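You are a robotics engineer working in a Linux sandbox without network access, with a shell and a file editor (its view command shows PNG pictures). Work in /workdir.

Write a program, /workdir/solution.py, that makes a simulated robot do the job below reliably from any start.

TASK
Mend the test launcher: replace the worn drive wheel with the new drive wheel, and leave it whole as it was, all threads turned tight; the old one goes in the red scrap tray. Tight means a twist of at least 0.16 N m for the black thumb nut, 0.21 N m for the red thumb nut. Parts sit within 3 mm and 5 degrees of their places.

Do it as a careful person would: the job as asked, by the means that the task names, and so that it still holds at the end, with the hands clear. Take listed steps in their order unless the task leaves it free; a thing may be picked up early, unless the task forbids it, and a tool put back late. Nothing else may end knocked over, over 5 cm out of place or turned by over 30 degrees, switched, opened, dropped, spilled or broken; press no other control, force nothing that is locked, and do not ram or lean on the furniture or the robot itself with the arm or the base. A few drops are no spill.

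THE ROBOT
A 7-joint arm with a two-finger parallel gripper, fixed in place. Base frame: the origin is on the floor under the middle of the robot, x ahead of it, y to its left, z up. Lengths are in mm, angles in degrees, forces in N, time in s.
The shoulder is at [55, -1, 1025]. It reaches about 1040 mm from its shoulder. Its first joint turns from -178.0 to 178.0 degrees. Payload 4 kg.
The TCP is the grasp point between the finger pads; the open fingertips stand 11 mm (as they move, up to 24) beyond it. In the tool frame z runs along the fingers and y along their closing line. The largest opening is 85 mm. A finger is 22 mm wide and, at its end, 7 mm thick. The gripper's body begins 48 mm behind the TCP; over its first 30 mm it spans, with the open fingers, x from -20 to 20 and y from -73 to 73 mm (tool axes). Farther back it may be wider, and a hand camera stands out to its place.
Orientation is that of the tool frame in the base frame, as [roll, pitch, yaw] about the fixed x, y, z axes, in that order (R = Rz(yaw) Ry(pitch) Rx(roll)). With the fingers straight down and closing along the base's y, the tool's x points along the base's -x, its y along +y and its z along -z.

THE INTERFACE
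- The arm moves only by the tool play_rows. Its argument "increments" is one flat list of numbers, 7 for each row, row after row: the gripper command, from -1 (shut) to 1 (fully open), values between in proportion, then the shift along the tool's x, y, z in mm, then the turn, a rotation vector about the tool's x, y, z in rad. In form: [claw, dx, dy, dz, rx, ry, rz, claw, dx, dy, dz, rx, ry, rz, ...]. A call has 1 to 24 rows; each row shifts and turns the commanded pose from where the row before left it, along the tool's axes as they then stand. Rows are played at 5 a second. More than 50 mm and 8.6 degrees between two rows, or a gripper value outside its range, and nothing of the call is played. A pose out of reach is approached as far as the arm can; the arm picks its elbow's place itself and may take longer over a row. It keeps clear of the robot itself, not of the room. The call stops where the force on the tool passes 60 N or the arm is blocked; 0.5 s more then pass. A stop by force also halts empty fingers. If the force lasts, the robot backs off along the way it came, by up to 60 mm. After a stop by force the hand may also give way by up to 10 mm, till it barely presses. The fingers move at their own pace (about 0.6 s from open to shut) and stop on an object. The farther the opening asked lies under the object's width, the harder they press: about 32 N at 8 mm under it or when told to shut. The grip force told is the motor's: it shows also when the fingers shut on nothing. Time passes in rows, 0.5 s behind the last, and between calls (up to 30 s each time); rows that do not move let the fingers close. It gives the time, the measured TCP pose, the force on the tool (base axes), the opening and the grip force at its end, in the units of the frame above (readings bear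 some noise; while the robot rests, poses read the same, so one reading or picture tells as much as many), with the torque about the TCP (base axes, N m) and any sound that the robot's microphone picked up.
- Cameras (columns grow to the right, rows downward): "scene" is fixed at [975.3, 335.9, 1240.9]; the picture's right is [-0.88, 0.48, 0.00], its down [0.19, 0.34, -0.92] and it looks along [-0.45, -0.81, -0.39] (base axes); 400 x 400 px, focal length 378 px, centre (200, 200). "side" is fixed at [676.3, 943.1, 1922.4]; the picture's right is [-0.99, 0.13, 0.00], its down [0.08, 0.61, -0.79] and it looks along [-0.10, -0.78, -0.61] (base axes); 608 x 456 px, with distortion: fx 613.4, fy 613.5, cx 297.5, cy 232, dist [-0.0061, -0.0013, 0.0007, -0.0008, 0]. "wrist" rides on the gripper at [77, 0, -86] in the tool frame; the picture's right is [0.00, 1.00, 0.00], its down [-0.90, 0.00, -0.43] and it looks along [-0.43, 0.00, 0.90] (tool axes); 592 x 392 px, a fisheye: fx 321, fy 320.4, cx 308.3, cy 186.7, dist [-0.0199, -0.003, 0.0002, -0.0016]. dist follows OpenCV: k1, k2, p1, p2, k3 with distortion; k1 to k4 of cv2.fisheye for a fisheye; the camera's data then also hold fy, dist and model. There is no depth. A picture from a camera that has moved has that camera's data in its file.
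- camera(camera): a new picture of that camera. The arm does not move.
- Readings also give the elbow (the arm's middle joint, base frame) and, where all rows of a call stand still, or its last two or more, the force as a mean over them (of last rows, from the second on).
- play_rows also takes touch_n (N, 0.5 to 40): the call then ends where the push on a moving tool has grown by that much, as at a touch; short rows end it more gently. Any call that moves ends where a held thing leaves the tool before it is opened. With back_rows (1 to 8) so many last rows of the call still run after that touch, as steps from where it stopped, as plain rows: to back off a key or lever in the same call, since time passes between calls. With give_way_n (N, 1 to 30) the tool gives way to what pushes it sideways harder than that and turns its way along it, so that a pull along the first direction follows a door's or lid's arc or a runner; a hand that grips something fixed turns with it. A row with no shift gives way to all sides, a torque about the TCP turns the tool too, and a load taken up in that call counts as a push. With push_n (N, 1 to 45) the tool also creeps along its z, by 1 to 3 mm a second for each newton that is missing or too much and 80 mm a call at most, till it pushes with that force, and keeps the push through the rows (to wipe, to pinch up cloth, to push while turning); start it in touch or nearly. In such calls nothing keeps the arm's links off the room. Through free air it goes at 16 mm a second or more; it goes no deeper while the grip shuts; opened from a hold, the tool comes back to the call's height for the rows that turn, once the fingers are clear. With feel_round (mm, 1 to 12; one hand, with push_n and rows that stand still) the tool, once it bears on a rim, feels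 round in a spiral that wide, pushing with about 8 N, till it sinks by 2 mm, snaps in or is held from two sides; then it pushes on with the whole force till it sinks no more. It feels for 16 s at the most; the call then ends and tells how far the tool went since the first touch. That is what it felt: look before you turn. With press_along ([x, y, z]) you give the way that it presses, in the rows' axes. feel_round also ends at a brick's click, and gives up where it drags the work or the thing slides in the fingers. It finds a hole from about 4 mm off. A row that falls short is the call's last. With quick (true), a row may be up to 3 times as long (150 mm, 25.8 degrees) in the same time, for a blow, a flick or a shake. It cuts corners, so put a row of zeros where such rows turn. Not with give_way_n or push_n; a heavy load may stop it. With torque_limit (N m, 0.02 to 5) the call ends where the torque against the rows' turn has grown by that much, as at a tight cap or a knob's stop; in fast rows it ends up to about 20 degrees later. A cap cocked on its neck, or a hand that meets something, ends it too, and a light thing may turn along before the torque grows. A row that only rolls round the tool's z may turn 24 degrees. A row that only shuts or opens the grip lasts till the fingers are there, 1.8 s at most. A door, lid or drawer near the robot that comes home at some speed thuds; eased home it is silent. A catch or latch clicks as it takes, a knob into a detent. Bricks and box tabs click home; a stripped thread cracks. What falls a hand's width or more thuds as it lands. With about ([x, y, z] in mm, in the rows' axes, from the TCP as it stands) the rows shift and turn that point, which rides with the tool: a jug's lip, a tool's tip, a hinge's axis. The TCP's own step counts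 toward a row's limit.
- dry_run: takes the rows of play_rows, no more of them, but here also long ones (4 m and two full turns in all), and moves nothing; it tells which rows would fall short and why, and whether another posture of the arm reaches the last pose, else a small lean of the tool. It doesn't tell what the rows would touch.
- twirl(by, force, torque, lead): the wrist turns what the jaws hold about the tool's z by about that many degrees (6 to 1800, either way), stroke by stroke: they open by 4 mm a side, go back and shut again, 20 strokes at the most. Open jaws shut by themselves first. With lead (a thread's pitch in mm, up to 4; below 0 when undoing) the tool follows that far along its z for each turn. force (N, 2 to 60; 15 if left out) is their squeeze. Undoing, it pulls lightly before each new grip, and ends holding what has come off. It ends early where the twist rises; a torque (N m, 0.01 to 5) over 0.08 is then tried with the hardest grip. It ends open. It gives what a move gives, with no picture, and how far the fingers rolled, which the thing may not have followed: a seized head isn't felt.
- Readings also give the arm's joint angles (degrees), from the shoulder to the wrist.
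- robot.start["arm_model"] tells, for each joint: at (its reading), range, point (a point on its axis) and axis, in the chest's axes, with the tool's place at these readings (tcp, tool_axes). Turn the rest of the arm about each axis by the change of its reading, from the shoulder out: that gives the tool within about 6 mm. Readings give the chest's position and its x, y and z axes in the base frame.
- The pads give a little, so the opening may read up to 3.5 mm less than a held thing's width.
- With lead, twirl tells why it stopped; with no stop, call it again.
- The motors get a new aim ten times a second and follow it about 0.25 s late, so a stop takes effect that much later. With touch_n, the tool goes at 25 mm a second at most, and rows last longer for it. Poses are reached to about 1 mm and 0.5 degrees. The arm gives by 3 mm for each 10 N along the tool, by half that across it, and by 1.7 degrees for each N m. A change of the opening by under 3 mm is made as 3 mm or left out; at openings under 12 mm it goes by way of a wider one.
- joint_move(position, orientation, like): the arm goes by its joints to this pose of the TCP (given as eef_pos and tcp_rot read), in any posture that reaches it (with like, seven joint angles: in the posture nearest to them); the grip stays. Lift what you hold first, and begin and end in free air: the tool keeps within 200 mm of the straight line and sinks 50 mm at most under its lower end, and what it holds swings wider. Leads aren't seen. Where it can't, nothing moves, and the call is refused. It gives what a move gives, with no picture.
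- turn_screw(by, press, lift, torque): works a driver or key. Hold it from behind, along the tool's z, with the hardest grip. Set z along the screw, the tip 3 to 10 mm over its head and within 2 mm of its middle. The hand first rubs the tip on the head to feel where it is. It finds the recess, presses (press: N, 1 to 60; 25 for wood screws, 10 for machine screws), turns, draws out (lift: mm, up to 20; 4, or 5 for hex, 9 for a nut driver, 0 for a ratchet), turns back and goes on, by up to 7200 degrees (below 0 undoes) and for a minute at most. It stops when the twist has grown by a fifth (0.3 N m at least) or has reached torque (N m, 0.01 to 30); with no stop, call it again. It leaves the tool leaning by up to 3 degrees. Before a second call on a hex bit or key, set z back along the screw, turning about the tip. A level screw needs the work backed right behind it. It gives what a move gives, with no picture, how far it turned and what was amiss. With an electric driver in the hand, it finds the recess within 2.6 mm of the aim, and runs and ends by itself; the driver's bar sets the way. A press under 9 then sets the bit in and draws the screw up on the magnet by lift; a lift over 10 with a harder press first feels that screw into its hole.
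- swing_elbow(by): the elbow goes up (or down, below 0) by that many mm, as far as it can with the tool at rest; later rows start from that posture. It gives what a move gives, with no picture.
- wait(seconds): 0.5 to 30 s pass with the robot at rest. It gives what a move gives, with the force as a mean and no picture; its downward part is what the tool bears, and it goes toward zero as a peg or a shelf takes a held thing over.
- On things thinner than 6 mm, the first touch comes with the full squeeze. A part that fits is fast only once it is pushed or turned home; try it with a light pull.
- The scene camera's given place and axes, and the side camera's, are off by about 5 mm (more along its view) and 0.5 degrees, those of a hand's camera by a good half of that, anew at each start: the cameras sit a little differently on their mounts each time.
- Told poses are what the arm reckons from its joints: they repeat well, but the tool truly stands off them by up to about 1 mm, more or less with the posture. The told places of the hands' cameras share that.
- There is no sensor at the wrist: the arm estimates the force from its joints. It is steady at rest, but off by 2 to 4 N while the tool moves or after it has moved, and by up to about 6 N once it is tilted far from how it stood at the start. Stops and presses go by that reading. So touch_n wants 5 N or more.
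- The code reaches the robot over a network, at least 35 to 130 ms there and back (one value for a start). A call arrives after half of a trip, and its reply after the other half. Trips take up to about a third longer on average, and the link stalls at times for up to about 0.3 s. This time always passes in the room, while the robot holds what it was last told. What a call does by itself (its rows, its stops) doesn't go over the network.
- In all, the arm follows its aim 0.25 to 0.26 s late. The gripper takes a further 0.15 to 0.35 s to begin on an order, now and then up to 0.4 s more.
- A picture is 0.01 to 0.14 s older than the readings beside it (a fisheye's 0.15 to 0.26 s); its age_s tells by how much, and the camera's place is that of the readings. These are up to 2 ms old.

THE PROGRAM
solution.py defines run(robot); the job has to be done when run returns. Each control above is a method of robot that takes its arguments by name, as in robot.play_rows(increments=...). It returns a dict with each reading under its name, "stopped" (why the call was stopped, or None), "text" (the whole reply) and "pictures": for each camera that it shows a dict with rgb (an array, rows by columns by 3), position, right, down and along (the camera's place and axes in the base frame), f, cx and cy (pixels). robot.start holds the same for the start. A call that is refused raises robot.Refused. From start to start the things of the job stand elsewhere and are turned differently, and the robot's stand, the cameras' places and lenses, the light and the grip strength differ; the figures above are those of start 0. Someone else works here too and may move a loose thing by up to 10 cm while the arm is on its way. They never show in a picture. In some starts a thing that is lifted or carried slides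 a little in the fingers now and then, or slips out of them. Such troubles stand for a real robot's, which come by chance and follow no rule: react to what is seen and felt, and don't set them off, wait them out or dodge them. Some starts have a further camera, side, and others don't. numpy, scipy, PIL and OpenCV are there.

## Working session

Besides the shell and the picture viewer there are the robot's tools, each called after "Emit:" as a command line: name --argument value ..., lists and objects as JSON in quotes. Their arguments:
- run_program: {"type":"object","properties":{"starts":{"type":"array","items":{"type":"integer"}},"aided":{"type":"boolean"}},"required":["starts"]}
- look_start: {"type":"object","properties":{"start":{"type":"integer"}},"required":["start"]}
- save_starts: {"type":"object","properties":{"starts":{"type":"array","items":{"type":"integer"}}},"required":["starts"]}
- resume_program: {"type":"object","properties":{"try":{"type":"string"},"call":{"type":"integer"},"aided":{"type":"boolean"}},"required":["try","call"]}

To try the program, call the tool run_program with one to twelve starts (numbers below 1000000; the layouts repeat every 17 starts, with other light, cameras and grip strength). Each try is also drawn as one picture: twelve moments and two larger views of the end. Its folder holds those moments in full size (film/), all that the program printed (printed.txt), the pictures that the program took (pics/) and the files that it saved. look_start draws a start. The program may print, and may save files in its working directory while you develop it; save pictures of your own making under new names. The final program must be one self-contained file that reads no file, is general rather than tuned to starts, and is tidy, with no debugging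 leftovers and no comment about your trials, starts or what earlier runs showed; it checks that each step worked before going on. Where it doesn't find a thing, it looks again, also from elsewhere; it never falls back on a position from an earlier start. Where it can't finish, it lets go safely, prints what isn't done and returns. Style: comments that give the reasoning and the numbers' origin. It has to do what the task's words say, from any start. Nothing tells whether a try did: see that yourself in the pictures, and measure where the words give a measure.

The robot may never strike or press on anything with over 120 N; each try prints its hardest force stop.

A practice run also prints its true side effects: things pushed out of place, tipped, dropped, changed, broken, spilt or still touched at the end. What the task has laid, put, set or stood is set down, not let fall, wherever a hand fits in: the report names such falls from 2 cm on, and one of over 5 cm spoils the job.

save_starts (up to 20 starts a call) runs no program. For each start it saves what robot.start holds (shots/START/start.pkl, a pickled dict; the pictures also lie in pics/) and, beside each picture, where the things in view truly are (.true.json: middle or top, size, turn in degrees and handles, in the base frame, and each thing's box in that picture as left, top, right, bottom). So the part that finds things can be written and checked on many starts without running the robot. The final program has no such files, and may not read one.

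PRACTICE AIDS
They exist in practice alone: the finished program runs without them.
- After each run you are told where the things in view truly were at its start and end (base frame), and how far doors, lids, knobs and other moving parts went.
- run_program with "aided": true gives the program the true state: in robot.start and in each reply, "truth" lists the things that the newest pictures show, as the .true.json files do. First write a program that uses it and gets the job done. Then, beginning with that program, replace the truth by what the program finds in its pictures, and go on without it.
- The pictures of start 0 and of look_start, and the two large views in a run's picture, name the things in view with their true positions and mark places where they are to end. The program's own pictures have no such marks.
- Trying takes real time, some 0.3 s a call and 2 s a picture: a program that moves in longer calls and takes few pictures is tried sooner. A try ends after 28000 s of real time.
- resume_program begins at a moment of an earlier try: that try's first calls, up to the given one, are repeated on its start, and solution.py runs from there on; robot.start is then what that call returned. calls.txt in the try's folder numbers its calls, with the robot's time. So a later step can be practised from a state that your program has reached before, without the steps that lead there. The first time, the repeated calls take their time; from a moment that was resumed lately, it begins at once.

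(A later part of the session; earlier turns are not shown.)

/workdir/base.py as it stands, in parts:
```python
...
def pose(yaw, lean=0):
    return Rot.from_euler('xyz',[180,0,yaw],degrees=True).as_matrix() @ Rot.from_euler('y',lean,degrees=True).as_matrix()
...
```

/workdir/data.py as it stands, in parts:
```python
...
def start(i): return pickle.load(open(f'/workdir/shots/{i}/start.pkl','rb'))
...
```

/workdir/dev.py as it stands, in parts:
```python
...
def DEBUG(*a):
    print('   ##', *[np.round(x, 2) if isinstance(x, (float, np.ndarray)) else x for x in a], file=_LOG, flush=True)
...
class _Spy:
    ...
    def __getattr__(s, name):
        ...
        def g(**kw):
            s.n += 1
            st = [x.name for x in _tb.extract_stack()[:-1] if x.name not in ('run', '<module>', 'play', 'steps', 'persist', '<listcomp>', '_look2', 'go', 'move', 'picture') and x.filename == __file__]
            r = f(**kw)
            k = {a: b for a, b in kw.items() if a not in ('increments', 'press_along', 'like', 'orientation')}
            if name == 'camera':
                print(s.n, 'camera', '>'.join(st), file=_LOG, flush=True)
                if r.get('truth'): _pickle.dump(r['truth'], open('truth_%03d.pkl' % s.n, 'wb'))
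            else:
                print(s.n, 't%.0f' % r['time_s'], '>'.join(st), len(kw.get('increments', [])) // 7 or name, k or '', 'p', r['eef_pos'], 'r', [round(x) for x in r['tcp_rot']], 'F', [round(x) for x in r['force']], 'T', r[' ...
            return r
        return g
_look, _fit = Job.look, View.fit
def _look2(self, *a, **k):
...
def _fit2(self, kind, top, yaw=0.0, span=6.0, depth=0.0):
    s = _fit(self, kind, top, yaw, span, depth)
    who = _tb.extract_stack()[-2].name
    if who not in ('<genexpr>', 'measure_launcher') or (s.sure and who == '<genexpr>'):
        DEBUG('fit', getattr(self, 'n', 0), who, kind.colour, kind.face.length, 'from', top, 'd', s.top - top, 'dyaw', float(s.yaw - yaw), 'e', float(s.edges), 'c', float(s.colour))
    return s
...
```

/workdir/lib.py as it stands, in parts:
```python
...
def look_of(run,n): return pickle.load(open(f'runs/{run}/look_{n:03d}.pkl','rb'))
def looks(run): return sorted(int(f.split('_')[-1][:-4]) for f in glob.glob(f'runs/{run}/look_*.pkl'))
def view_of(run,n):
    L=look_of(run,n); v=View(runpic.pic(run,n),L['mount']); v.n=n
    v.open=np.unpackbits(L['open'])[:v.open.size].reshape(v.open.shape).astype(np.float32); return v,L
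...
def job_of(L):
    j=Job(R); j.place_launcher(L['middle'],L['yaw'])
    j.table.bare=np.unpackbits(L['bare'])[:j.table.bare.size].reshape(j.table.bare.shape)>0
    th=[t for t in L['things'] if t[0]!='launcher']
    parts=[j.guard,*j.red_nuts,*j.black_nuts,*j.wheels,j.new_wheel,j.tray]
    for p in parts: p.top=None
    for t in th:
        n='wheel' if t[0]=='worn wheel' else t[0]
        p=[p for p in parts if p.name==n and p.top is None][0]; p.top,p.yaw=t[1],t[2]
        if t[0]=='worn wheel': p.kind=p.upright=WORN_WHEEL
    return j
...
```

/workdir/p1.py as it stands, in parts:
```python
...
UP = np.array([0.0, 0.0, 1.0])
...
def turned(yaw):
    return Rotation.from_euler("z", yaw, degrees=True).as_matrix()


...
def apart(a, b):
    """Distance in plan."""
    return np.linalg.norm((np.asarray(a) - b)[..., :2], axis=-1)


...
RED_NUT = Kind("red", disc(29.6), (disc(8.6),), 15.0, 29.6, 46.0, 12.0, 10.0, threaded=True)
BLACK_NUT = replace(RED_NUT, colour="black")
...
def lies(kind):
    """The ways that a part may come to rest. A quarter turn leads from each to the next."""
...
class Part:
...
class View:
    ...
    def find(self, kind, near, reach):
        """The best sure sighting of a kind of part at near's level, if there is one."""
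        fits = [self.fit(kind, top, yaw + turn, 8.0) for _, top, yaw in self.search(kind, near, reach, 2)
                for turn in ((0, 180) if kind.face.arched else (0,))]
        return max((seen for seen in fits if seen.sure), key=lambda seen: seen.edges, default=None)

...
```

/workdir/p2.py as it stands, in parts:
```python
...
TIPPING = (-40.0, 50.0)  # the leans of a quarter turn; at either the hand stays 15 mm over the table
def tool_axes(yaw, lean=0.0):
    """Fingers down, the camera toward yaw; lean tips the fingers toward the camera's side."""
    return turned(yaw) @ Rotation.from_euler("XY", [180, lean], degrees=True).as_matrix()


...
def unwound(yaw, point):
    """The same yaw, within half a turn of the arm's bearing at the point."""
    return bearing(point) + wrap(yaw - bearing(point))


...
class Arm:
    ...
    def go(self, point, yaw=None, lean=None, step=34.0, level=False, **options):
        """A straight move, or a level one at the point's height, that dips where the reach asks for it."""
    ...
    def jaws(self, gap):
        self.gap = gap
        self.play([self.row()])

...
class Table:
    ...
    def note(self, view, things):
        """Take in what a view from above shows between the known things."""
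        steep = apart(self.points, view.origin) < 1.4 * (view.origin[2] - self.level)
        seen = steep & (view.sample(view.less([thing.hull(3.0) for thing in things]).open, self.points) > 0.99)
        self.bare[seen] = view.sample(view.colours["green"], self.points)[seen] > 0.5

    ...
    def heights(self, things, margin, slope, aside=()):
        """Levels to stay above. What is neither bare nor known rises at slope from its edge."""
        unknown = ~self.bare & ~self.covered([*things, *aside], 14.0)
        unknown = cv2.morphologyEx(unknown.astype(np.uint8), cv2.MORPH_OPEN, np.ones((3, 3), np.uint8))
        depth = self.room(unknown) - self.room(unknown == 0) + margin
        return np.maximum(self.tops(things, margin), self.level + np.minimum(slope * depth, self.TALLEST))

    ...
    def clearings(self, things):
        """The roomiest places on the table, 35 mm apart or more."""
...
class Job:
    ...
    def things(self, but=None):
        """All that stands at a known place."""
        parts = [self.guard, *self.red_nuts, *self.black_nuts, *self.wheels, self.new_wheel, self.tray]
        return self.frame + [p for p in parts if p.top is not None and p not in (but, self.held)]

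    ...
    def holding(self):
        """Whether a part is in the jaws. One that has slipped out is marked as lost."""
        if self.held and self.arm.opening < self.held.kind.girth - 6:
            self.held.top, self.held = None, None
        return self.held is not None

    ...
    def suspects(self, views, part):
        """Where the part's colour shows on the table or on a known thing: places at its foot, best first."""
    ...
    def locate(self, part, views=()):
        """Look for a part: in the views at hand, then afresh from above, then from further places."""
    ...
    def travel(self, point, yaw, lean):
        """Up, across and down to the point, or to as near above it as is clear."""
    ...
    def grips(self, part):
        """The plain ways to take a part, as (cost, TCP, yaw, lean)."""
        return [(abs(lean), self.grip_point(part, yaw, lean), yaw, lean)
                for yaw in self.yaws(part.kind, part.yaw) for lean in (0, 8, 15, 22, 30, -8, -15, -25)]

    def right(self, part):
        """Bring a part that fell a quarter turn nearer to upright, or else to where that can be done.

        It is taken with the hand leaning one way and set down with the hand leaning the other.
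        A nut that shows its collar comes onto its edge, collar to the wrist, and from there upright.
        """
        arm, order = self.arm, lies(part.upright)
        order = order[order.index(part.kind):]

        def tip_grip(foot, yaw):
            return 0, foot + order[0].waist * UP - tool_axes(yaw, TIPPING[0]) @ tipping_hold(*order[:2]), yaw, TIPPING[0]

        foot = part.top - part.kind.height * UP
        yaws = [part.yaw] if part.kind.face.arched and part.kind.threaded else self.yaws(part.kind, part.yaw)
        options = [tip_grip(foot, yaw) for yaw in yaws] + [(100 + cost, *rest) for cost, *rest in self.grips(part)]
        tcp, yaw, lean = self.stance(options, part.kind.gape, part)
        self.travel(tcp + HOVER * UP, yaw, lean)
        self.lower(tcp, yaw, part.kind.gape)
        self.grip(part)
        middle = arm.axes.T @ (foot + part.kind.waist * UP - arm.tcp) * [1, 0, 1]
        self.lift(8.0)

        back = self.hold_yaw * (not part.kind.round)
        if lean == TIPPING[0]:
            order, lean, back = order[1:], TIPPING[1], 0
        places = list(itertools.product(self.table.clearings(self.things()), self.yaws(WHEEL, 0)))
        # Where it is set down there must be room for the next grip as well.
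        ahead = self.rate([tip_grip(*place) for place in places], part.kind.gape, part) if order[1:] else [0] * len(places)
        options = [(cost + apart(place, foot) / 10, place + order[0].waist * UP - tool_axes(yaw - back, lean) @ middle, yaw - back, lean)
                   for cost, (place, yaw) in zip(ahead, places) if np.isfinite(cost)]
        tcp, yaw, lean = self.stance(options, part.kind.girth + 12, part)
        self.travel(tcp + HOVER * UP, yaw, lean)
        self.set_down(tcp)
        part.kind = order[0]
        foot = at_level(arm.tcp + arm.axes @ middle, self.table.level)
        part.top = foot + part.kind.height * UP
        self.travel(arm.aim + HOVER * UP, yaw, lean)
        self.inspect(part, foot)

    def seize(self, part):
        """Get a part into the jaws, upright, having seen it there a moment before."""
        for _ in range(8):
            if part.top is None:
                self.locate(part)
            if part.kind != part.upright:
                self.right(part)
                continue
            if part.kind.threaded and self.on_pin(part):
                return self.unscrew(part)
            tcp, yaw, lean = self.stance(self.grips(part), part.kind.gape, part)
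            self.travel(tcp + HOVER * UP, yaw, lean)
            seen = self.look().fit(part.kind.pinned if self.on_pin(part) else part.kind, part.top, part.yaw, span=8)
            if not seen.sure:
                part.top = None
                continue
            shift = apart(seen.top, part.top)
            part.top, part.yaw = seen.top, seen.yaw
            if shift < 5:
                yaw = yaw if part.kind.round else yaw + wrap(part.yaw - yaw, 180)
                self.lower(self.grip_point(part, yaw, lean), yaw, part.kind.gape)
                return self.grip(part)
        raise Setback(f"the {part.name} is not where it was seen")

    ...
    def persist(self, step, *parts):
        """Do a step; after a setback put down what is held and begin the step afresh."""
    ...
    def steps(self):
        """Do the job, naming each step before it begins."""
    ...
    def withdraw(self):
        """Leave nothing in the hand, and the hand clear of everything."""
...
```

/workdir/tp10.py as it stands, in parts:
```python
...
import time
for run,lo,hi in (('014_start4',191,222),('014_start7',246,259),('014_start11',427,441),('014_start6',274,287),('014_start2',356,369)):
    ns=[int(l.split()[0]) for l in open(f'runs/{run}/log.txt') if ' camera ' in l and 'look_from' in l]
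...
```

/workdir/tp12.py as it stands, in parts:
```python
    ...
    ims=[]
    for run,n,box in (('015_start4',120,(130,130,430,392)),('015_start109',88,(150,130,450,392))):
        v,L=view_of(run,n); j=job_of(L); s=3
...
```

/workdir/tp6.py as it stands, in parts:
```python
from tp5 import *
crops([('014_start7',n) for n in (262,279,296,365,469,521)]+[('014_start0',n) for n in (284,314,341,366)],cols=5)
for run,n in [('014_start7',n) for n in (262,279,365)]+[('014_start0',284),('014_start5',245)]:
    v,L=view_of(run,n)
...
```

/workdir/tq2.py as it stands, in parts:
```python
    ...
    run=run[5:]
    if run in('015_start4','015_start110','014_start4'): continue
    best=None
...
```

View /workdir/v/m.png

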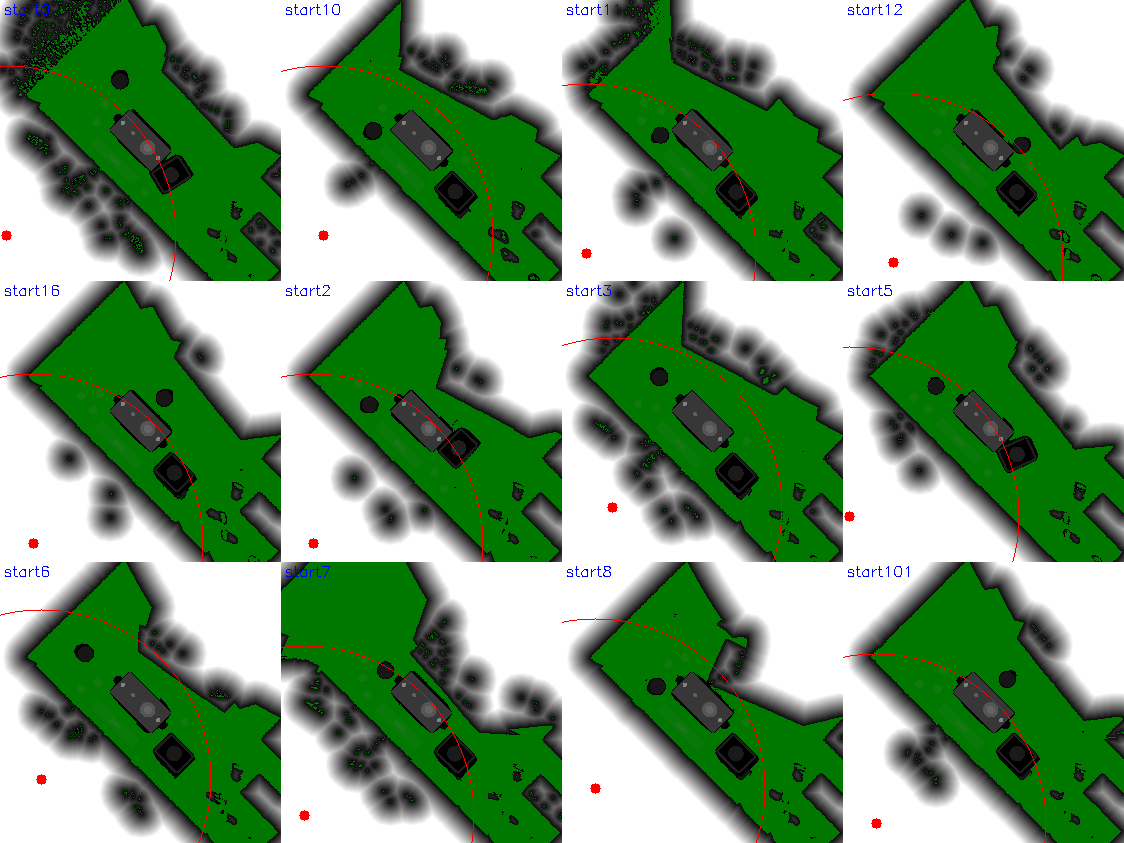

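```bash
cd /workdir && cat > tq3.py <<'E'
# rebuild maps with the present classification
from lib import *
ims=[]
for run in ['014_start0','014_start7','014_start3','014_start11','014_start5','015_start109','015_start107','015_start104']:
    ns=looks(run); L=look_of(run,ns[11]); j=job_of(L); j.table.bare[:]=False
    for n in ns[1:]:
        if n>270: break
        v,L=view_of(run,n); k=job_of(L); j.table.note(v,k.things())
    H=j.table.heights(k.things(),2,2.5)
    im=np.dstack([np.clip((H-j.table.level),0,255)]*3).astype(np.uint8); im[j.table.bare,1]=120
    cv2.putText(im,run[4:],(3,14),0,0.5,(255,0,0),1); ims.append(im)
cv2.imwrite('v/m.png',np.vstack([np.hstack(ims[i:i+4]) for i in range(0,8,4)]))
for run,ns,name in (('015_start101',(229,233,237),'new_wheel'),('015_start110',(171,175,179),'black'),('015_start4',(120,),'red'),('015_start109',(88,),'red')):
    print(run,[n for n in looks(run) if ns[0]-20<n<ns[-1]+20])
    vs=[view_of(run,n)[0] for n in ns if n in looks(run)]; j=job_of(look_of(run,ns[-1]))
    part=j.new_wheel if name=='new_wheel' else Part(name,BLACK_NUT if name=='black' else RED_NUT)
    if name=='red':
        for p in j.red_nuts:
            if p.top is not None and p.top[2]<800: p.top=None
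    t0=time.time(); S=j.suspects(vs,part); print(S,time.time()-t0)
    for v in vs:
        print([v.find(k,S[0]+k.height*UP,25.) for k in lies(part.upright)])
E
python3 tq3.py
```

```text
015_start101 [225, 229, 233, 237, 241, 245, 249, 253]
[array([ 567.08, -627.64,  739.66])] 0.5544159412384033
[Sighting(top=array([ 569.2 , -617.04,  797.66]), yaw=np.float64(78.33213002004454), edges=np.float32(0.4247418), colour=np.float32(0.85269326)), None]
[Sighting(top=array([ 570.01, -618.5 ,  797.66]), yaw=np.float64(68.2090319876013), edges=np.float32(0.55730593), colour=np.float32(0.843493)), None]
[Sighting(top=array([ 570.65, -617.23,  797.66]), yaw=np.float64(241.39411913199004), edges=np.float32(0.39278376), colour=np.float32(0.82311004)), Sighting(top=array([ 570.91, -617.98,  761.66]), yaw=np.float64(0.0), edges=np.float32(0.37320453), colour=np.float32(0.8744804))]
015_start110 [171, 175, 179, 183, 187, 191, 195]
[array([ 454.18, -321.42,  794.36]), array([ 360.45, -471.88,  739.36]), array([ 424.58, -338.68,  739.36]), array([ 445.78, -316.12,  739.36]), array([ 576.52, -254.45,  744.36])] 2.1450746059417725
[None, None, Sighting(top=array([ 454.57, -320.27,  809.36]), yaw=np.float64(0.0), edges=np.float32(0.38397658), colour=np.float32(1.0))]
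[None, Sighting(top=array([ 467.89, -314.24,  823.96]), yaw=np.float64(230.48676216837012), edges=np.float32(0.24504554), colour=np.float32(0.97734374)), Sighting(top=array([ 452.08, -322.91,  809.36]), yaw=np.float64(0.0), edges=np.float32(0.3771155), colour=np.float32(0.9983317))]
[None, Sighting(top=array([ 476.58, -333.63,  823.96]), yaw=np.float64(45.03499833179926), edges=np.float32(0.3071365), colour=np.float32(0.7114001)), Sighting(top=array([ 453.81, -321.92,  809.36]), yaw=np.float64(0.0), edges=np.float32(0.3392345), colour=np.float32(0.9999797))]
015_start4 [108, 112, 116, 120, 124, 128, 132, 136]
[array([ 308.71, -472.64,  739.36])] 0.07580161094665527
[Sighting(top=array([ 312.17, -470.02,  749.36]), yaw=np.float64(0.0), edges=np.float32(0.5714615), colour=np.float32(0.8396872)), None, Sighting(top=array([ 310.02, -471.24,  754.36]), yaw=np.float64(0.0), edges=np.float32(0.36563942), colour=np.float32(0.6724976))]
015_start109 [76, 80, 84, 88, 97]
[array([ 381.03, -503.22,  739.66])] 0.07973146438598633
[Sighting(top=array([ 383.58, -503.58,  749.66]), yaw=np.float64(0.0), edges=np.float32(0.6097258), colour=np.float32(0.85346556)), None, Sighting(top=array([ 382.38, -503.73,  754.66]), yaw=np.float64(0.0), edges=np.float32(0.4797806), colour=np.float32(0.6734253))]
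```

View /workdir/v/m.png

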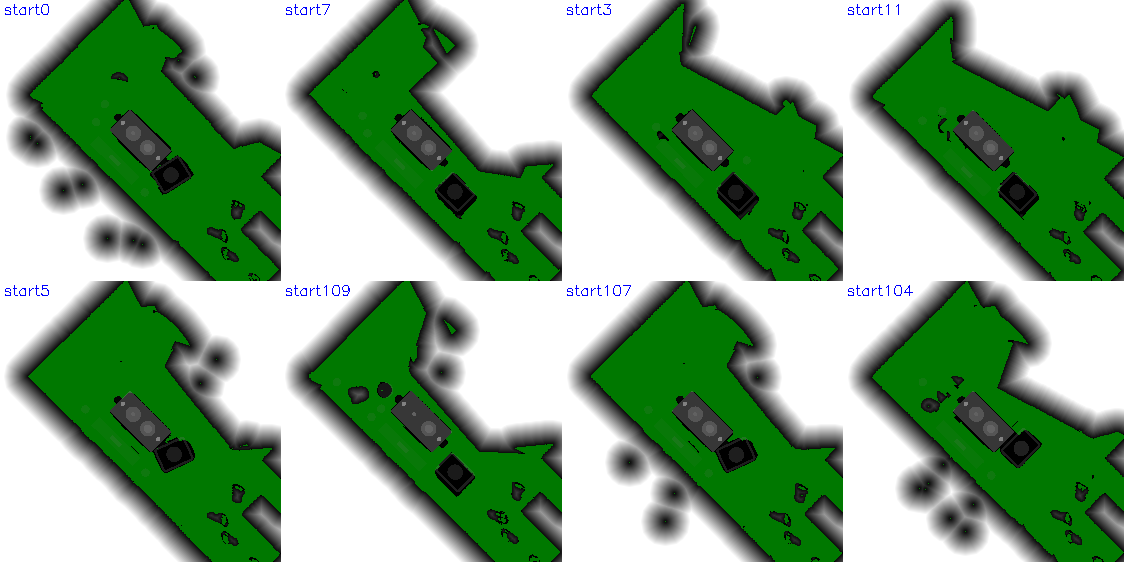

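```bash
cd /workdir && python3 - <<'E'
def sub(s,a,b):
    assert s.count(a)==1,a
    return s.replace(a,b)
s=open('p2.py').read()
s=sub(s,'''        options = [tip_grip(foot, yaw) for yaw in yaws] + [(100 + cost, *rest) for cost, *rest in self.grips(part)]
''','''        options = [tip_grip(foot, yaw) for yaw in yaws] + [(25 + 40 * tries + cost, *rest) for cost, *rest in self.grips(part)]
''')
s=sub(s,"def right(self, part):","def right(self, part, tries):")
s=sub(s,'''        for _ in range(8):
            if part.top is None:
                self.locate(part)
            if part.kind != part.upright:
                self.right(part)
''','''        for tries in range(8):
            if part.top is None:
                self.locate(part)
            if part.kind != part.upright:
                self.right(part, tries // 3)
''')
s=sub(s,'''        if lean == TIPPING[0]:
            order, lean, back = order[1:], TIPPING[1], 0
''','''        tipped = lean == TIPPING[0]
        DEBUG("right", part.name, len(order), "tipped", tipped, "middle", middle, "opening", arm.opening)
        if tipped:
            order, lean, back = order[1:], TIPPING[1], 0
''')
s=sub(s,'''        options = [(cost + apart(place, foot) / 10, place + order[0].waist * UP - tool_axes(yaw - back, lean) @ middle, yaw - back, lean)
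                   for cost, (place, yaw) in zip(ahead, places) if np.isfinite(cost)]
''','''        options = [(cost + apart(place, foot) / 40, place + order[0].waist * UP - tool_axes(yaw - back, lean) @ middle, yaw - back, lean)
                   for cost, (place, yaw) in zip(np.minimum(ahead, 25 if tipped else np.inf), places)]
''')
open('p2.py','w').write(s)
s=open('dev.py').read()
s=sub(s,'''                if r.get('truth'): _pickle.dump(r['truth'], open('truth_%03d.pkl' % s.n, 'wb'))
''','''                if r.get('truth'):
                    _pickle.dump(r['truth'], open('truth_%03d.pkl' % s.n, 'wb'))
                    if st[-2] == 'inspect':
                        for t in r['truth']:
                            if 'centre' in t and apart(t['centre'], r['pictures']['wrist']['position']) < 45: DEBUG('true', t['name'], t['centre'], 'yaw', t.get('yaw'), 'tilt', t.get('tilt'))
''')
s=sub(s,"if who not in ('<genexpr>', 'measure_launcher') or (s.sure and who == '<genexpr>'):","if who not in ('<genexpr>', '<listcomp>', 'measure_launcher', 'find'):")
open('dev.py','w').write(s)
E
cat > e3.py <<'E'

def let_fall(job, rng, point):
    """open the jaws in mid move"""
    arm = job.arm
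    job.travel(point, unwound(arm.yaw, point), job.hold_lean)
    way = turned(rng.uniform(0, 360))[:, 0] * rng.uniform(20, 100)
    arm.gap = job.held.kind.girth + 14
    arm.go(arm.aim + way, step=np.linalg.norm(way) / 3.5)
    arm.jaws(0.0); job.holding()
def _run(robot):
    job = Job(robot); arm = job.arm
    rng = np.random.default_rng(int(abs(robot.start['pictures']['scene']['rgb'].sum())) % 9999)
    for step in job.steps():
        if 'red nuts' in step: break
    for part in (job.red_nuts[0],) * 3 + (job.new_wheel,) * 2:
        try:
            if job.holding() and job.held is not part: job.persist(lambda: None)
            if not job.held: job.persist(job.take, part)
            places = job.table.clearings(job.things())
            let_fall(job, rng, places[rng.integers(min(len(places), 10))] + 170 * UP)
            print('dropped', part.name)
            job.persist(job.take, part)
            print('recovered', part.name)
        except (Unfinished, robot.Refused) as e:
            print('FAILED', part.name, e)
    job.withdraw()
E
cat p1.py p2.py dev.py e3.py > solution.py; python3 -c "import ast;ast.parse(open('solution.py').read())"
```

```text
(no output)
```

Emit:
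run_program --starts '[11,6,16,8]' --aided true

```text
start 11: the program ran to its end; ended at 631 s after 447 calls; force stops 0; side effects: none; picture: runs/020_start11/film.png
truly, at the start (base frame, mm): wheel guard middle [523.0, -453.0, 860.0], turned -135.0 degrees; drive wheel middle [552.0, -424.0, 814.0], turned -135.0 degrees; drive wheel middle [357.0, -475.0, 751.0], turned 130.0 degrees; red thumb nut middle [594.0, -382.0, 863.0], turned -135.0 degrees; black thumb nut middle [494.0, -482.0, 833.0], turned -135.0 degrees; red thumb nut middle [452.0, -523.0, 863.0], turned -135.0 degrees; worn drive wheel middle [494.0, -482.0, 814.0], turned -135.0 degrees; red scrap tray top [658.0, -248.0, 743.0], turned -135.0 degrees
truly, at the end (base frame, mm): wheel guard middle [523.0, -453.0, 860.0], turned -135.0 degrees; drive wheel middle [552.0, -424.0, 814.0], turned -135.0 degrees; drive wheel middle [729.0, -56.0, 751.0], turned 24.0 degrees; red thumb nut middle [642.0, -257.0, 751.0], turned 111.0 degrees; red thumb nut middle [452.0, -523.0, 863.0], turned -135.0 degrees; worn drive wheel middle [494.0, -482.0, 814.0], turned -135.0 degrees; red scrap tray top [657.0, -248.0, 743.0], turned -135.0 degrees; used cork middle [794.0, -98.0, 753.0], turned 15.0 degrees; used frame middle [820.0, -91.0, 757.0], turned 15.0 degrees; used frame middle [865.0, -5.0, 757.0], turned -150.0 degrees; used cork middle [888.0, 8.0, 753.0], turned -150.0 degrees; used cork middle [890.0, -162.0, 753.0], turned -85.0 degrees; used frame middle [892.0, -187.0, 757.0], turned -85.0 degrees; scrap tray middle [657.0, -248.0, 755.0], turned -135.0 degrees
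Trying again: the arm fell short.
Trying again: no room for the hand at the red nut.
Trying again: no room for the hand at the red nut.
Trying again: no room for the hand at the red nut.
Trying again: no room for the hand at the red nut.
Trying again: no room for the hand at the red nut.
Trying again: no room for the hand at the red nut.
Trying again: no room for the hand at the red nut.
FAILED red nut it kept going wrong
dropped red nut
recovered red nut
dropped red nut
Trying again: the red nut is not to be seen.
Trying again: the red nut is not to be seen.
Trying again: the red nut is not to be seen.
Trying again: the red nut is not to be seen.
Trying again: the red nut is not to be seen.
Trying again: the red nut is not to be seen.
Trying again: the red nut is not to be seen.
Trying again: the red nut is not to be seen.
FAILED red nut it kept going wrong
dropped new wheel
recovered new wheel
dropped new wheel
recovered new wheel

start 6: the program ran to its end; ended at 251 s after 115 calls; force stops 17, the hardest at 165 N; side effects: none; picture: runs/020_start6/film.png
truly, at the start (base frame, mm): wheel guard middle [453.0, -311.0, 860.0], turned -135.0 degrees; drive wheel middle [482.0, -282.0, 814.0], turned -135.0 degrees; drive wheel middle [231.0, -505.0, 751.0], turned -148.0 degrees; black thumb nut middle [482.0, -282.0, 833.0], turned -135.0 degrees; red thumb nut middle [523.0, -240.0, 863.0], turned -135.0 degrees; black thumb nut middle [424.0, -340.0, 833.0], turned -135.0 degrees; red thumb nut middle [382.0, -382.0, 863.0], turned -135.0 degrees; worn drive wheel middle [424.0, -340.0, 814.0], turned -135.0 degrees; red scrap tray top [587.0, -106.0, 743.0], turned -135.0 degrees
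truly, at the end (base frame, mm): wheel guard middle [453.0, -311.0, 860.0], turned -135.0 degrees; drive wheel middle [482.0, -282.0, 814.0], turned -135.0 degrees; drive wheel middle [231.0, -505.0, 751.0], turned -148.0 degrees; black thumb nut middle [482.0, -282.0, 833.0], turned -135.0 degrees; red thumb nut middle [262.0, -664.0, 747.0], turned -156.0 degrees; black thumb nut middle [424.0, -340.0, 833.0], turned -135.0 degrees; red thumb nut middle [382.0, -382.0, 863.0], turned -135.0 degrees; worn drive wheel middle [424.0, -340.0, 814.0], turned -135.0 degrees; red scrap tray top [587.0, -106.0, 743.0], turned -135.0 degrees
at 86 N (the readings are from after the stop); the commanded pose is now the measured one.
FAILED red nut it kept going wrong
Trying again: stopped in row 3: the force on the tool passed its limit at 81 N (the readings are from after the stop); the commanded pose is now the measured one.
Trying again: stopped in row 3: the force on the tool passed its limit at 89 N (the readings are from after the stop); the commanded pose is now the measured one.
Trying again: stopped in row 3: the force on the tool passed its limit at 85 N (the readings are from after the stop); the commanded pose is now the measured one.
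Trying again: stopped in row 3: the force on the tool passed its limit at 79 N (the readings are from after the stop); the commanded pose is now the measured one.
Trying again: stopped in row 3: the force on the tool passed its limit at 87 N (the readings are from after the stop); the commanded pose is now the measured one.
Trying again: stopped in row 3: the force on the tool passed its limit at 83 N (the readings are from after the stop); the commanded pose is now the measured one.
Trying again: stopped in row 2: the force on the tool passed its limit at 79 N (the readings are from after the stop); the commanded pose is now the measured one.
Trying again: stopped in row 2: the force on the tool passed its limit at 72 N (the readings are from after the stop); the commanded pose is now the measured one.
FAILED red nut it kept going wrong
Trying again: the arm cannot reach over what is in the way.
Trying again: the arm cannot reach over what is in the way.
Trying again: the arm cannot reach over what is in the way.
Trying again: the arm cannot reach over what is in the way.
Trying again: the arm cannot reach over what is in the way.
Trying again: the arm cannot reach over what is in the way.
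Trying again: the arm cannot reach over what is in the way.
Trying again: the arm cannot reach over what is in the way.
FAILED new wheel it kept going wrong
Trying again: the arm cannot reach over what is in the way.
Trying again: the arm cannot reach over what is in the way.
Trying again: the arm cannot reach over what is in the way.
Trying again: the arm cannot reach over what is in the way.
Trying again: the arm cannot reach over what is in the way.
Trying again: the arm cannot reach over what is in the way.
Trying again: the arm cannot reach over what is in the way.
Trying again: the arm cannot reach over what is in the way.
FAILED new wheel it kept going wrong

start 16: the program ran to its end; ended at 381 s after 218 calls; force stops 0; side effects: none; picture: runs/020_start16/film.png
truly, at the start (base frame, mm): wheel guard middle [488.0, -488.0, 860.0], turned -135.0 degrees; drive wheel middle [517.0, -459.0, 814.0], turned -135.0 degrees; drive wheel middle [583.0, -581.0, 751.0], turned -124.0 degrees; black thumb nut middle [517.0, -459.0, 833.0], turned -135.0 degrees; red thumb nut middle [559.0, -417.0, 863.0], turned -135.0 degrees; red thumb nut middle [417.0, -559.0, 863.0], turned -135.0 degrees; worn drive wheel middle [459.0, -517.0, 814.0], turned -135.0 degrees; red scrap tray top [622.0, -283.0, 743.0], turned -135.0 degrees
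truly, at the end (base frame, mm): wheel guard middle [488.0, -488.0, 860.0], turned -135.0 degrees; drive wheel middle [517.0, -459.0, 814.0], turned -135.0 degrees; drive wheel middle [583.0, -581.0, 751.0], turned -124.0 degrees; black thumb nut middle [517.0, -459.0, 833.0], turned -135.0 degrees; red thumb nut middle [224.0, -622.0, 754.0], turned -45.0 degrees; red thumb nut middle [417.0, -559.0, 863.0], turned -135.0 degrees; worn drive wheel middle [459.0, -517.0, 814.0], turned -135.0 degrees; red scrap tray top [622.0, -283.0, 743.0], turned -135.0 degrees; scrap tray middle [622.0, -283.0, 755.0], turned -135.0 degrees
Trying again: the arm fell short.
Trying again: no room for the hand at the red nut.
Trying again: no room for the hand at the red nut.
Trying again: no room for the hand at the red nut.
Trying again: no room for the hand at the red nut.
Trying again: no room for the hand at the red nut.
Trying again: no room for the hand at the red nut.
Trying again: no room for the hand at the red nut.
FAILED red nut it kept going wrong
dropped red nut
Trying again: stopped in row 20: the arm was blocked; the commanded pose is now the measured one.
Trying again: stopped in row 4: the arm was blocked; the commanded pose is now the measured one.
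Trying again: stopped in row 4: the arm was blocked; the commanded pose is now the measured one.
Trying again: stopped in row 1: the arm was blocked; the commanded pose is now the measured one.
Trying again: the arm fell short.
Trying again: the arm fell short.
Trying again: the arm fell short.
Trying again: the arm fell short.
FAILED red nut it kept going wrong
Trying again: the arm fell short.
Trying again: the arm fell short.
Trying again: the arm fell short.
Trying again: the arm fell short.
Trying again: the arm fell short.
Trying again: the arm fell short.
Trying again: the arm fell short.
Trying again: the arm fell short.
FAILED red nut it kept going wrong
Trying again: the arm fell short.
Trying again: the arm fell short.
Trying again: the arm fell short.
Trying again: the arm fell short.
Trying again: the arm fell short.
Trying again: the arm fell short.
Trying again: the arm fell short.
Trying again: the arm fell short.
FAILED new wheel it kept going wrong
Trying again: the arm fell short.
Trying again: the arm fell short.
Trying again: the arm fell short.
Trying again: the arm fell short.
Trying again: the arm fell short.
Trying again: the arm fell short.
Trying again: the arm fell short.
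Trying again: the arm fell short.
FAILED new wheel it kept going wrong

start 8: the program ran to its end; ended at 429 s after 259 calls; force stops 0; side effects: none; picture: runs/020_start8/film.png
truly, at the start (base frame, mm): wheel guard middle [488.0, -346.0, 860.0], turned -135.0 degrees; drive wheel middle [517.0, -317.0, 814.0], turned -135.0 degrees; drive wheel middle [307.0, -411.0, 751.0], turned -8.0 degrees; red thumb nut middle [559.0, -276.0, 863.0], turned -135.0 degrees; red thumb nut middle [417.0, -417.0, 863.0], turned -135.0 degrees; worn drive wheel middle [459.0, -375.0, 814.0], turned -135.0 degrees; red scrap tray top [622.0, -141.0, 743.0], turned -135.0 degrees
truly, at the end (base frame, mm): wheel guard middle [488.0, -346.0, 860.0], turned -135.0 degrees; drive wheel middle [517.0, -317.0, 814.0], turned -135.0 degrees; drive wheel middle [276.0, -450.0, 751.0], turned 0.0 degrees; red thumb nut middle [269.0, -573.0, 754.0], turned -90.0 degrees; red thumb nut middle [417.0, -417.0, 863.0], turned -135.0 degrees; worn drive wheel middle [459.0, -375.0, 814.0], turned -135.0 degrees; red scrap tray top [622.0, -141.0, 743.0], turned -135.0 degrees
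Trying again: the arm fell short.
Trying again: no room for the hand at the red nut.
Trying again: no room for the hand at the red nut.
Trying again: no room for the hand at the red nut.
Trying again: no room for the hand at the red nut.
Trying again: no room for the hand at the red nut.
Trying again: no room for the hand at the red nut.
Trying again: no room for the hand at the red nut.
FAILED red nut it kept going wrong
dropped red nut
recovered red nut
dropped red nut
Trying again: the arm cannot reach over what is in the way.
Trying again: the arm cannot reach over what is in the way.
Trying again: the arm cannot reach over what is in the way.
Trying again: the arm cannot reach over what is in the way.
Trying again: the arm cannot reach over what is in the way.
Trying again: the arm cannot reach over what is in the way.
Trying again: the arm cannot reach over what is in the way.
Trying again: the arm cannot reach over what is in the way.
FAILED red nut it kept going wrong
dropped new wheel
recovered new wheel
dropped new wheel
recovered new wheel
```

```bash
cd /workdir
cat > sh.sh <<'E'
#!/bin/bash
# sh.sh run from to : short log lines
awk -v a=$2 -v b=$3 '/^[0-9]+ /{n=$1} n>=a && n<=b' runs/$1/log.txt | sed -E 's/_run>//; s/ F \[[^]]*\] T [-0-9.]+//; s/; the commanded pose.*//; s/\(the readings are.*//; s/np.float64//g; s/array//g; s/, /,/g; s/take>seize>//' | cut -c1-${4:-210}
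E
chmod +x sh.sh; for s in 11 6 16 8; do echo == $s; grep -n -E ">>>|## (inspect|true|right)" runs/020_start$s/log.txt | sed -E 's/np.float64//g; s/array//g' | cut -c1-200 | uniq -f1 | head -42; done
```

```text
== 11
47:   ## true drive wheel [357.0, -475.0, 751.0] yaw 130.0 tilt 0
48:   ## inspect 45 new wheel [ 366.02 -472.31  739.66] [None, (([ 357. , -475. ,  761.7]), 0, 0.78, 1.0)]
54:   ## true scrap tray [658.0, -248.0, 755.0] yaw -135.0 tilt 0
55:   ## inspect 50 scrap tray [ 657.12 -249.28  739.66] [(([ 658.1, -247.5,  769.7]), 45, 0.69, 0.98)]
96:>>> Trying again: the arm fell short.
97:>>> Trying again: no room for the hand at the red nut.
104:>>> FAILED red nut it kept going wrong
109:>>> dropped red nut
129:   ## true red thumb nut [261.0, -583.0, 747.0] yaw -147.0 tilt 0
130:   ## inspect 110 red nut [ 260.86 -583.91  739.66] [None, None, (([ 261.7, -583.4,  754.7]), 0, 0.72, 1.0)]
148:>>> recovered red nut
153:>>> dropped red nut
189:>>> Trying again: the red nut is not to be seen.
442:>>> FAILED red nut it kept going wrong
464:>>> dropped new wheel
481:   ## true drive wheel [303.0, -563.0, 751.0] yaw 102.0 tilt 180
482:   ## inspect 390 new wheel [ 302.62 -561.97  739.66] [None, (([ 303.3, -563.9,  761.7]), 0, 0.77, 1.0)]
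496:>>> recovered new wheel
501:>>> dropped new wheel
518:   ## inspect 422 new wheel [ 670.96 -180.64  769.66] [None, None]
522:   ## true drive wheel [703.0, -138.0, 751.0] yaw 100.0 tilt 180
523:   ## inspect 425 new wheel [ 690.29 -151.64  739.66] [None, (([ 703.9, -138.4,  761.7]), 0, 0.78, 1.0)]
537:>>> recovered new wheel
== 6
47:   ## true drive wheel [231.0, -505.0, 751.0] yaw -148.0 tilt 0
48:   ## inspect 45 new wheel [ 247.63 -486.42  739.56] [None, (([ 231.1, -504.9,  761.6]), 0, 0.74, 1.0)]
54:   ## true scrap tray [587.0, -106.0, 755.0] yaw -135.0 tilt 0
55:   ## inspect 50 scrap tray [ 588.3  -107.59  739.56] [(([ 586.9, -105.6,  769.6]), 45, 0.64, 0.98)]
99:>>> Trying again: the arm fell short.
100:>>> Trying again: no room for the hand at the red nut.
107:>>> FAILED red nut it kept going wrong
112:>>> dropped red nut
114:>>> Trying again: stopped in row 6: the force on the tool passed its limit at 165 N (the readings are from after the stop); the commanded pose is now the measured one.
116:>>> Trying again: stopped in row 3: the force on the tool passed its limit at 72 N (the readings are from after the stop); the commanded pose is now the measured one.
118:>>> Trying again: stopped in row 3: the force on the tool passed its limit at 84 N (the readings are from after the stop); the commanded pose is now the measured one.
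120:>>> Trying again: stopped in row 3: the force on the tool passed its limit at 89 N (the readings are from after the stop); the commanded pose is now the measured one.
122:>>> Trying again: stopped in row 3: the force on the tool passed its limit at 96 N (the readings are from after the stop); the commanded pose is now the measured one.
124:>>> Trying again: stopped in row 3: the force on the tool passed its limit at 83 N (the readings are from after the stop); the commanded pose is now the measured one.
126:>>> Trying again: stopped in row 3: the force on the tool passed its limit at 93 N (the readings are from after the stop); the commanded pose is now the measured one.
128:>>> Trying again: stopped in row 3: the force on the tool passed its limit at 86 N (the readings are from after the stop); the commanded pose is now the measured one.
129:>>> FAILED red nut it kept going wrong
131:>>> Trying again: stopped in row 3: the force on the tool passed its limit at 81 N (the readings are from after the stop); the commanded pose is now the measured one.
133:>>> Trying again: stopped in row 3: the force on the tool passed its limit at 89 N (the readings are from after the stop); the commanded pose is now the measured one.
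135:>>> Trying again: stopped in row 3: the force on the tool passed its limit at 85 N (the readings are from after the stop); the commanded pose is now the measured one.
137:>>> Trying again: stopped in row 3: the force on the tool passed its limit at 79 N (the readings are from after the stop); the commanded pose is now the measured one.
139:>>> Trying again: stopped in row 3: the force on the tool passed its limit at 87 N (the readings are from after the stop); the commanded pose is now the measured one.
141:>>> Trying again: stopped in row 3: the force on the tool passed its limit at 83 N (the readings are from after the stop); the commanded pose is now the measured one.
143:>>> Trying again: stopped in row 2: the force on the tool passed its limit at 79 N (the readings are from after the stop); the commanded pose is now the measured one.
145:>>> Trying again: stopped in row 2: the force on the tool passed its limit at 72 N (the readings are from after the stop); the commanded pose is now the measured one.
146:>>> FAILED red nut it kept going wrong
147:>>> Trying again: the arm cannot reach over what is in the way.
155:>>> FAILED new wheel it kept going wrong
156:>>> Trying again: the arm cannot reach over what is in the way.
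164:>>> FAILED new wheel it kept going wrong
== 16
47:   ## true drive wheel [583.0, -581.0, 751.0] yaw -124.0 tilt 0
48:   ## inspect 45 new wheel [ 579.15 -578.57  739.66] [None, (([ 582.6, -581.9,  761.7]), 0, 0.79, 1.0)]
54:   ## true scrap tray [622.0, -283.0, 755.0] yaw -135.0 tilt 0
55:   ## inspect 50 scrap tray [ 620.71 -283.04  739.66] [(([ 622.3, -283.9,  769.7]), 45, 0.7, 0.98)]
95:>>> Trying again: the arm fell short.
96:>>> Trying again: no room for the hand at the red nut.
103:>>> FAILED red nut it kept going wrong
108:>>> dropped red nut
128:   ## inspect 109 red nut [ 259.25 -559.23  739.66] [(([ 249.6, -565.5,  749.7]), 0, 0.75, 1.0), None, (([ 249.8, -565.4,  754.7]), 0, 0.72, 0.72)]
145:   ## right red nut 3 tipped True middle [ 7.36 -0.   26.19] opening 28.8
159:>>> Trying again: stopped in row 20: the arm was blocked; the commanded pose is now the measured one.
161:>>> Trying again: stopped in row 4: the arm was blocked; the commanded pose is now the measured one.
165:>>> Trying again: stopped in row 1: the arm was blocked; the commanded pose is now the measured one.
187:   ## true red thumb nut [224.0, -622.0, 754.0] yaw -45.0 tilt 90
188:   ## inspect 159 red nut [ 213.17 -628.77  739.66] [None, (([ 221.8, -625. ,  769.3]), 225, 0.63, 0.99), None]
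190:>>> Trying again: the arm fell short.
200:>>> FAILED red nut it kept going wrong
203:>>> Trying again: the arm fell short.
225:>>> FAILED red nut it kept going wrong
227:>>> Trying again: the arm fell short.
250:>>> FAILED new wheel it kept going wrong
253:>>> Trying again: the arm fell short.
277:>>> FAILED new wheel it kept going wrong
== 8
47:   ## true drive wheel [307.0, -411.0, 751.0] yaw -8.0 tilt 0
48:   ## inspect 45 new wheel [ 305.37 -411.62  739.46] [None, (([ 307.4, -410.5,  761.5]), 0, 0.73, 1.0)]
54:   ## true scrap tray [622.0, -141.0, 755.0] yaw -135.0 tilt 0
55:   ## inspect 50 scrap tray [ 620.2  -140.38  739.46] [(([ 621.7, -140.9,  769.5]), 45, 0.62, 0.98)]
95:>>> Trying again: the arm fell short.
96:>>> Trying again: no room for the hand at the red nut.
103:>>> FAILED red nut it kept going wrong
108:>>> dropped red nut
128:   ## true red thumb nut [356.0, -707.0, 747.0] yaw 38.0 tilt 0
129:   ## inspect 109 red nut [ 357.34 -706.91  739.46] [None, None, (([ 357.1, -707.1,  754.5]), 0, 0.64, 1.0)]
147:>>> recovered red nut
152:>>> dropped red nut
172:   ## true red thumb nut [531.0, -551.0, 754.0] yaw -89.0 tilt 90
173:   ## inspect 145 red nut [ 537.12 -550.59  739.46] [None, (([ 534.3, -550.7,  769.1]), 2, 0.6, 0.96), None]
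183:   ## right red nut 2 tipped False middle [ 1.07 -0.   17.77] opening 27.5
194:   ## true red thumb nut [269.0, -573.0, 754.0] yaw -90.0 tilt 90
195:   ## inspect 164 red nut [ 272.07 -572.97  739.46] [None, (([ 271.1, -573. ,  769.1]), 0, 0.56, 0.97), None]
196:>>> Trying again: the arm cannot reach over what is in the way.
204:>>> FAILED red nut it kept going wrong
226:>>> dropped new wheel
243:   ## true drive wheel [253.0, -419.0, 751.0] yaw -22.0 tilt 180
244:   ## inspect 200 new wheel [ 268.88 -411.99  739.46] [None, (([ 252.8, -418.7,  761.5]), 0, 0.74, 1.0)]
258:>>> recovered new wheel
263:>>> dropped new wheel
279:   ## true red thumb nut [417.0, -417.0, 863.0] yaw -135.0 tilt 0
280:   ## inspect 231 new wheel [ 418.81 -436.45  870.46] [None, None]
286:   ## true drive wheel [323.0, -548.0, 751.0] yaw 0.0 tilt 180
287:   ## inspect 236 new wheel [ 324.79 -547.94  739.46] [None, (([ 323.5, -547.6,  761.5]), 0, 0.73, 1.0)]
302:>>> recovered new wheel
```

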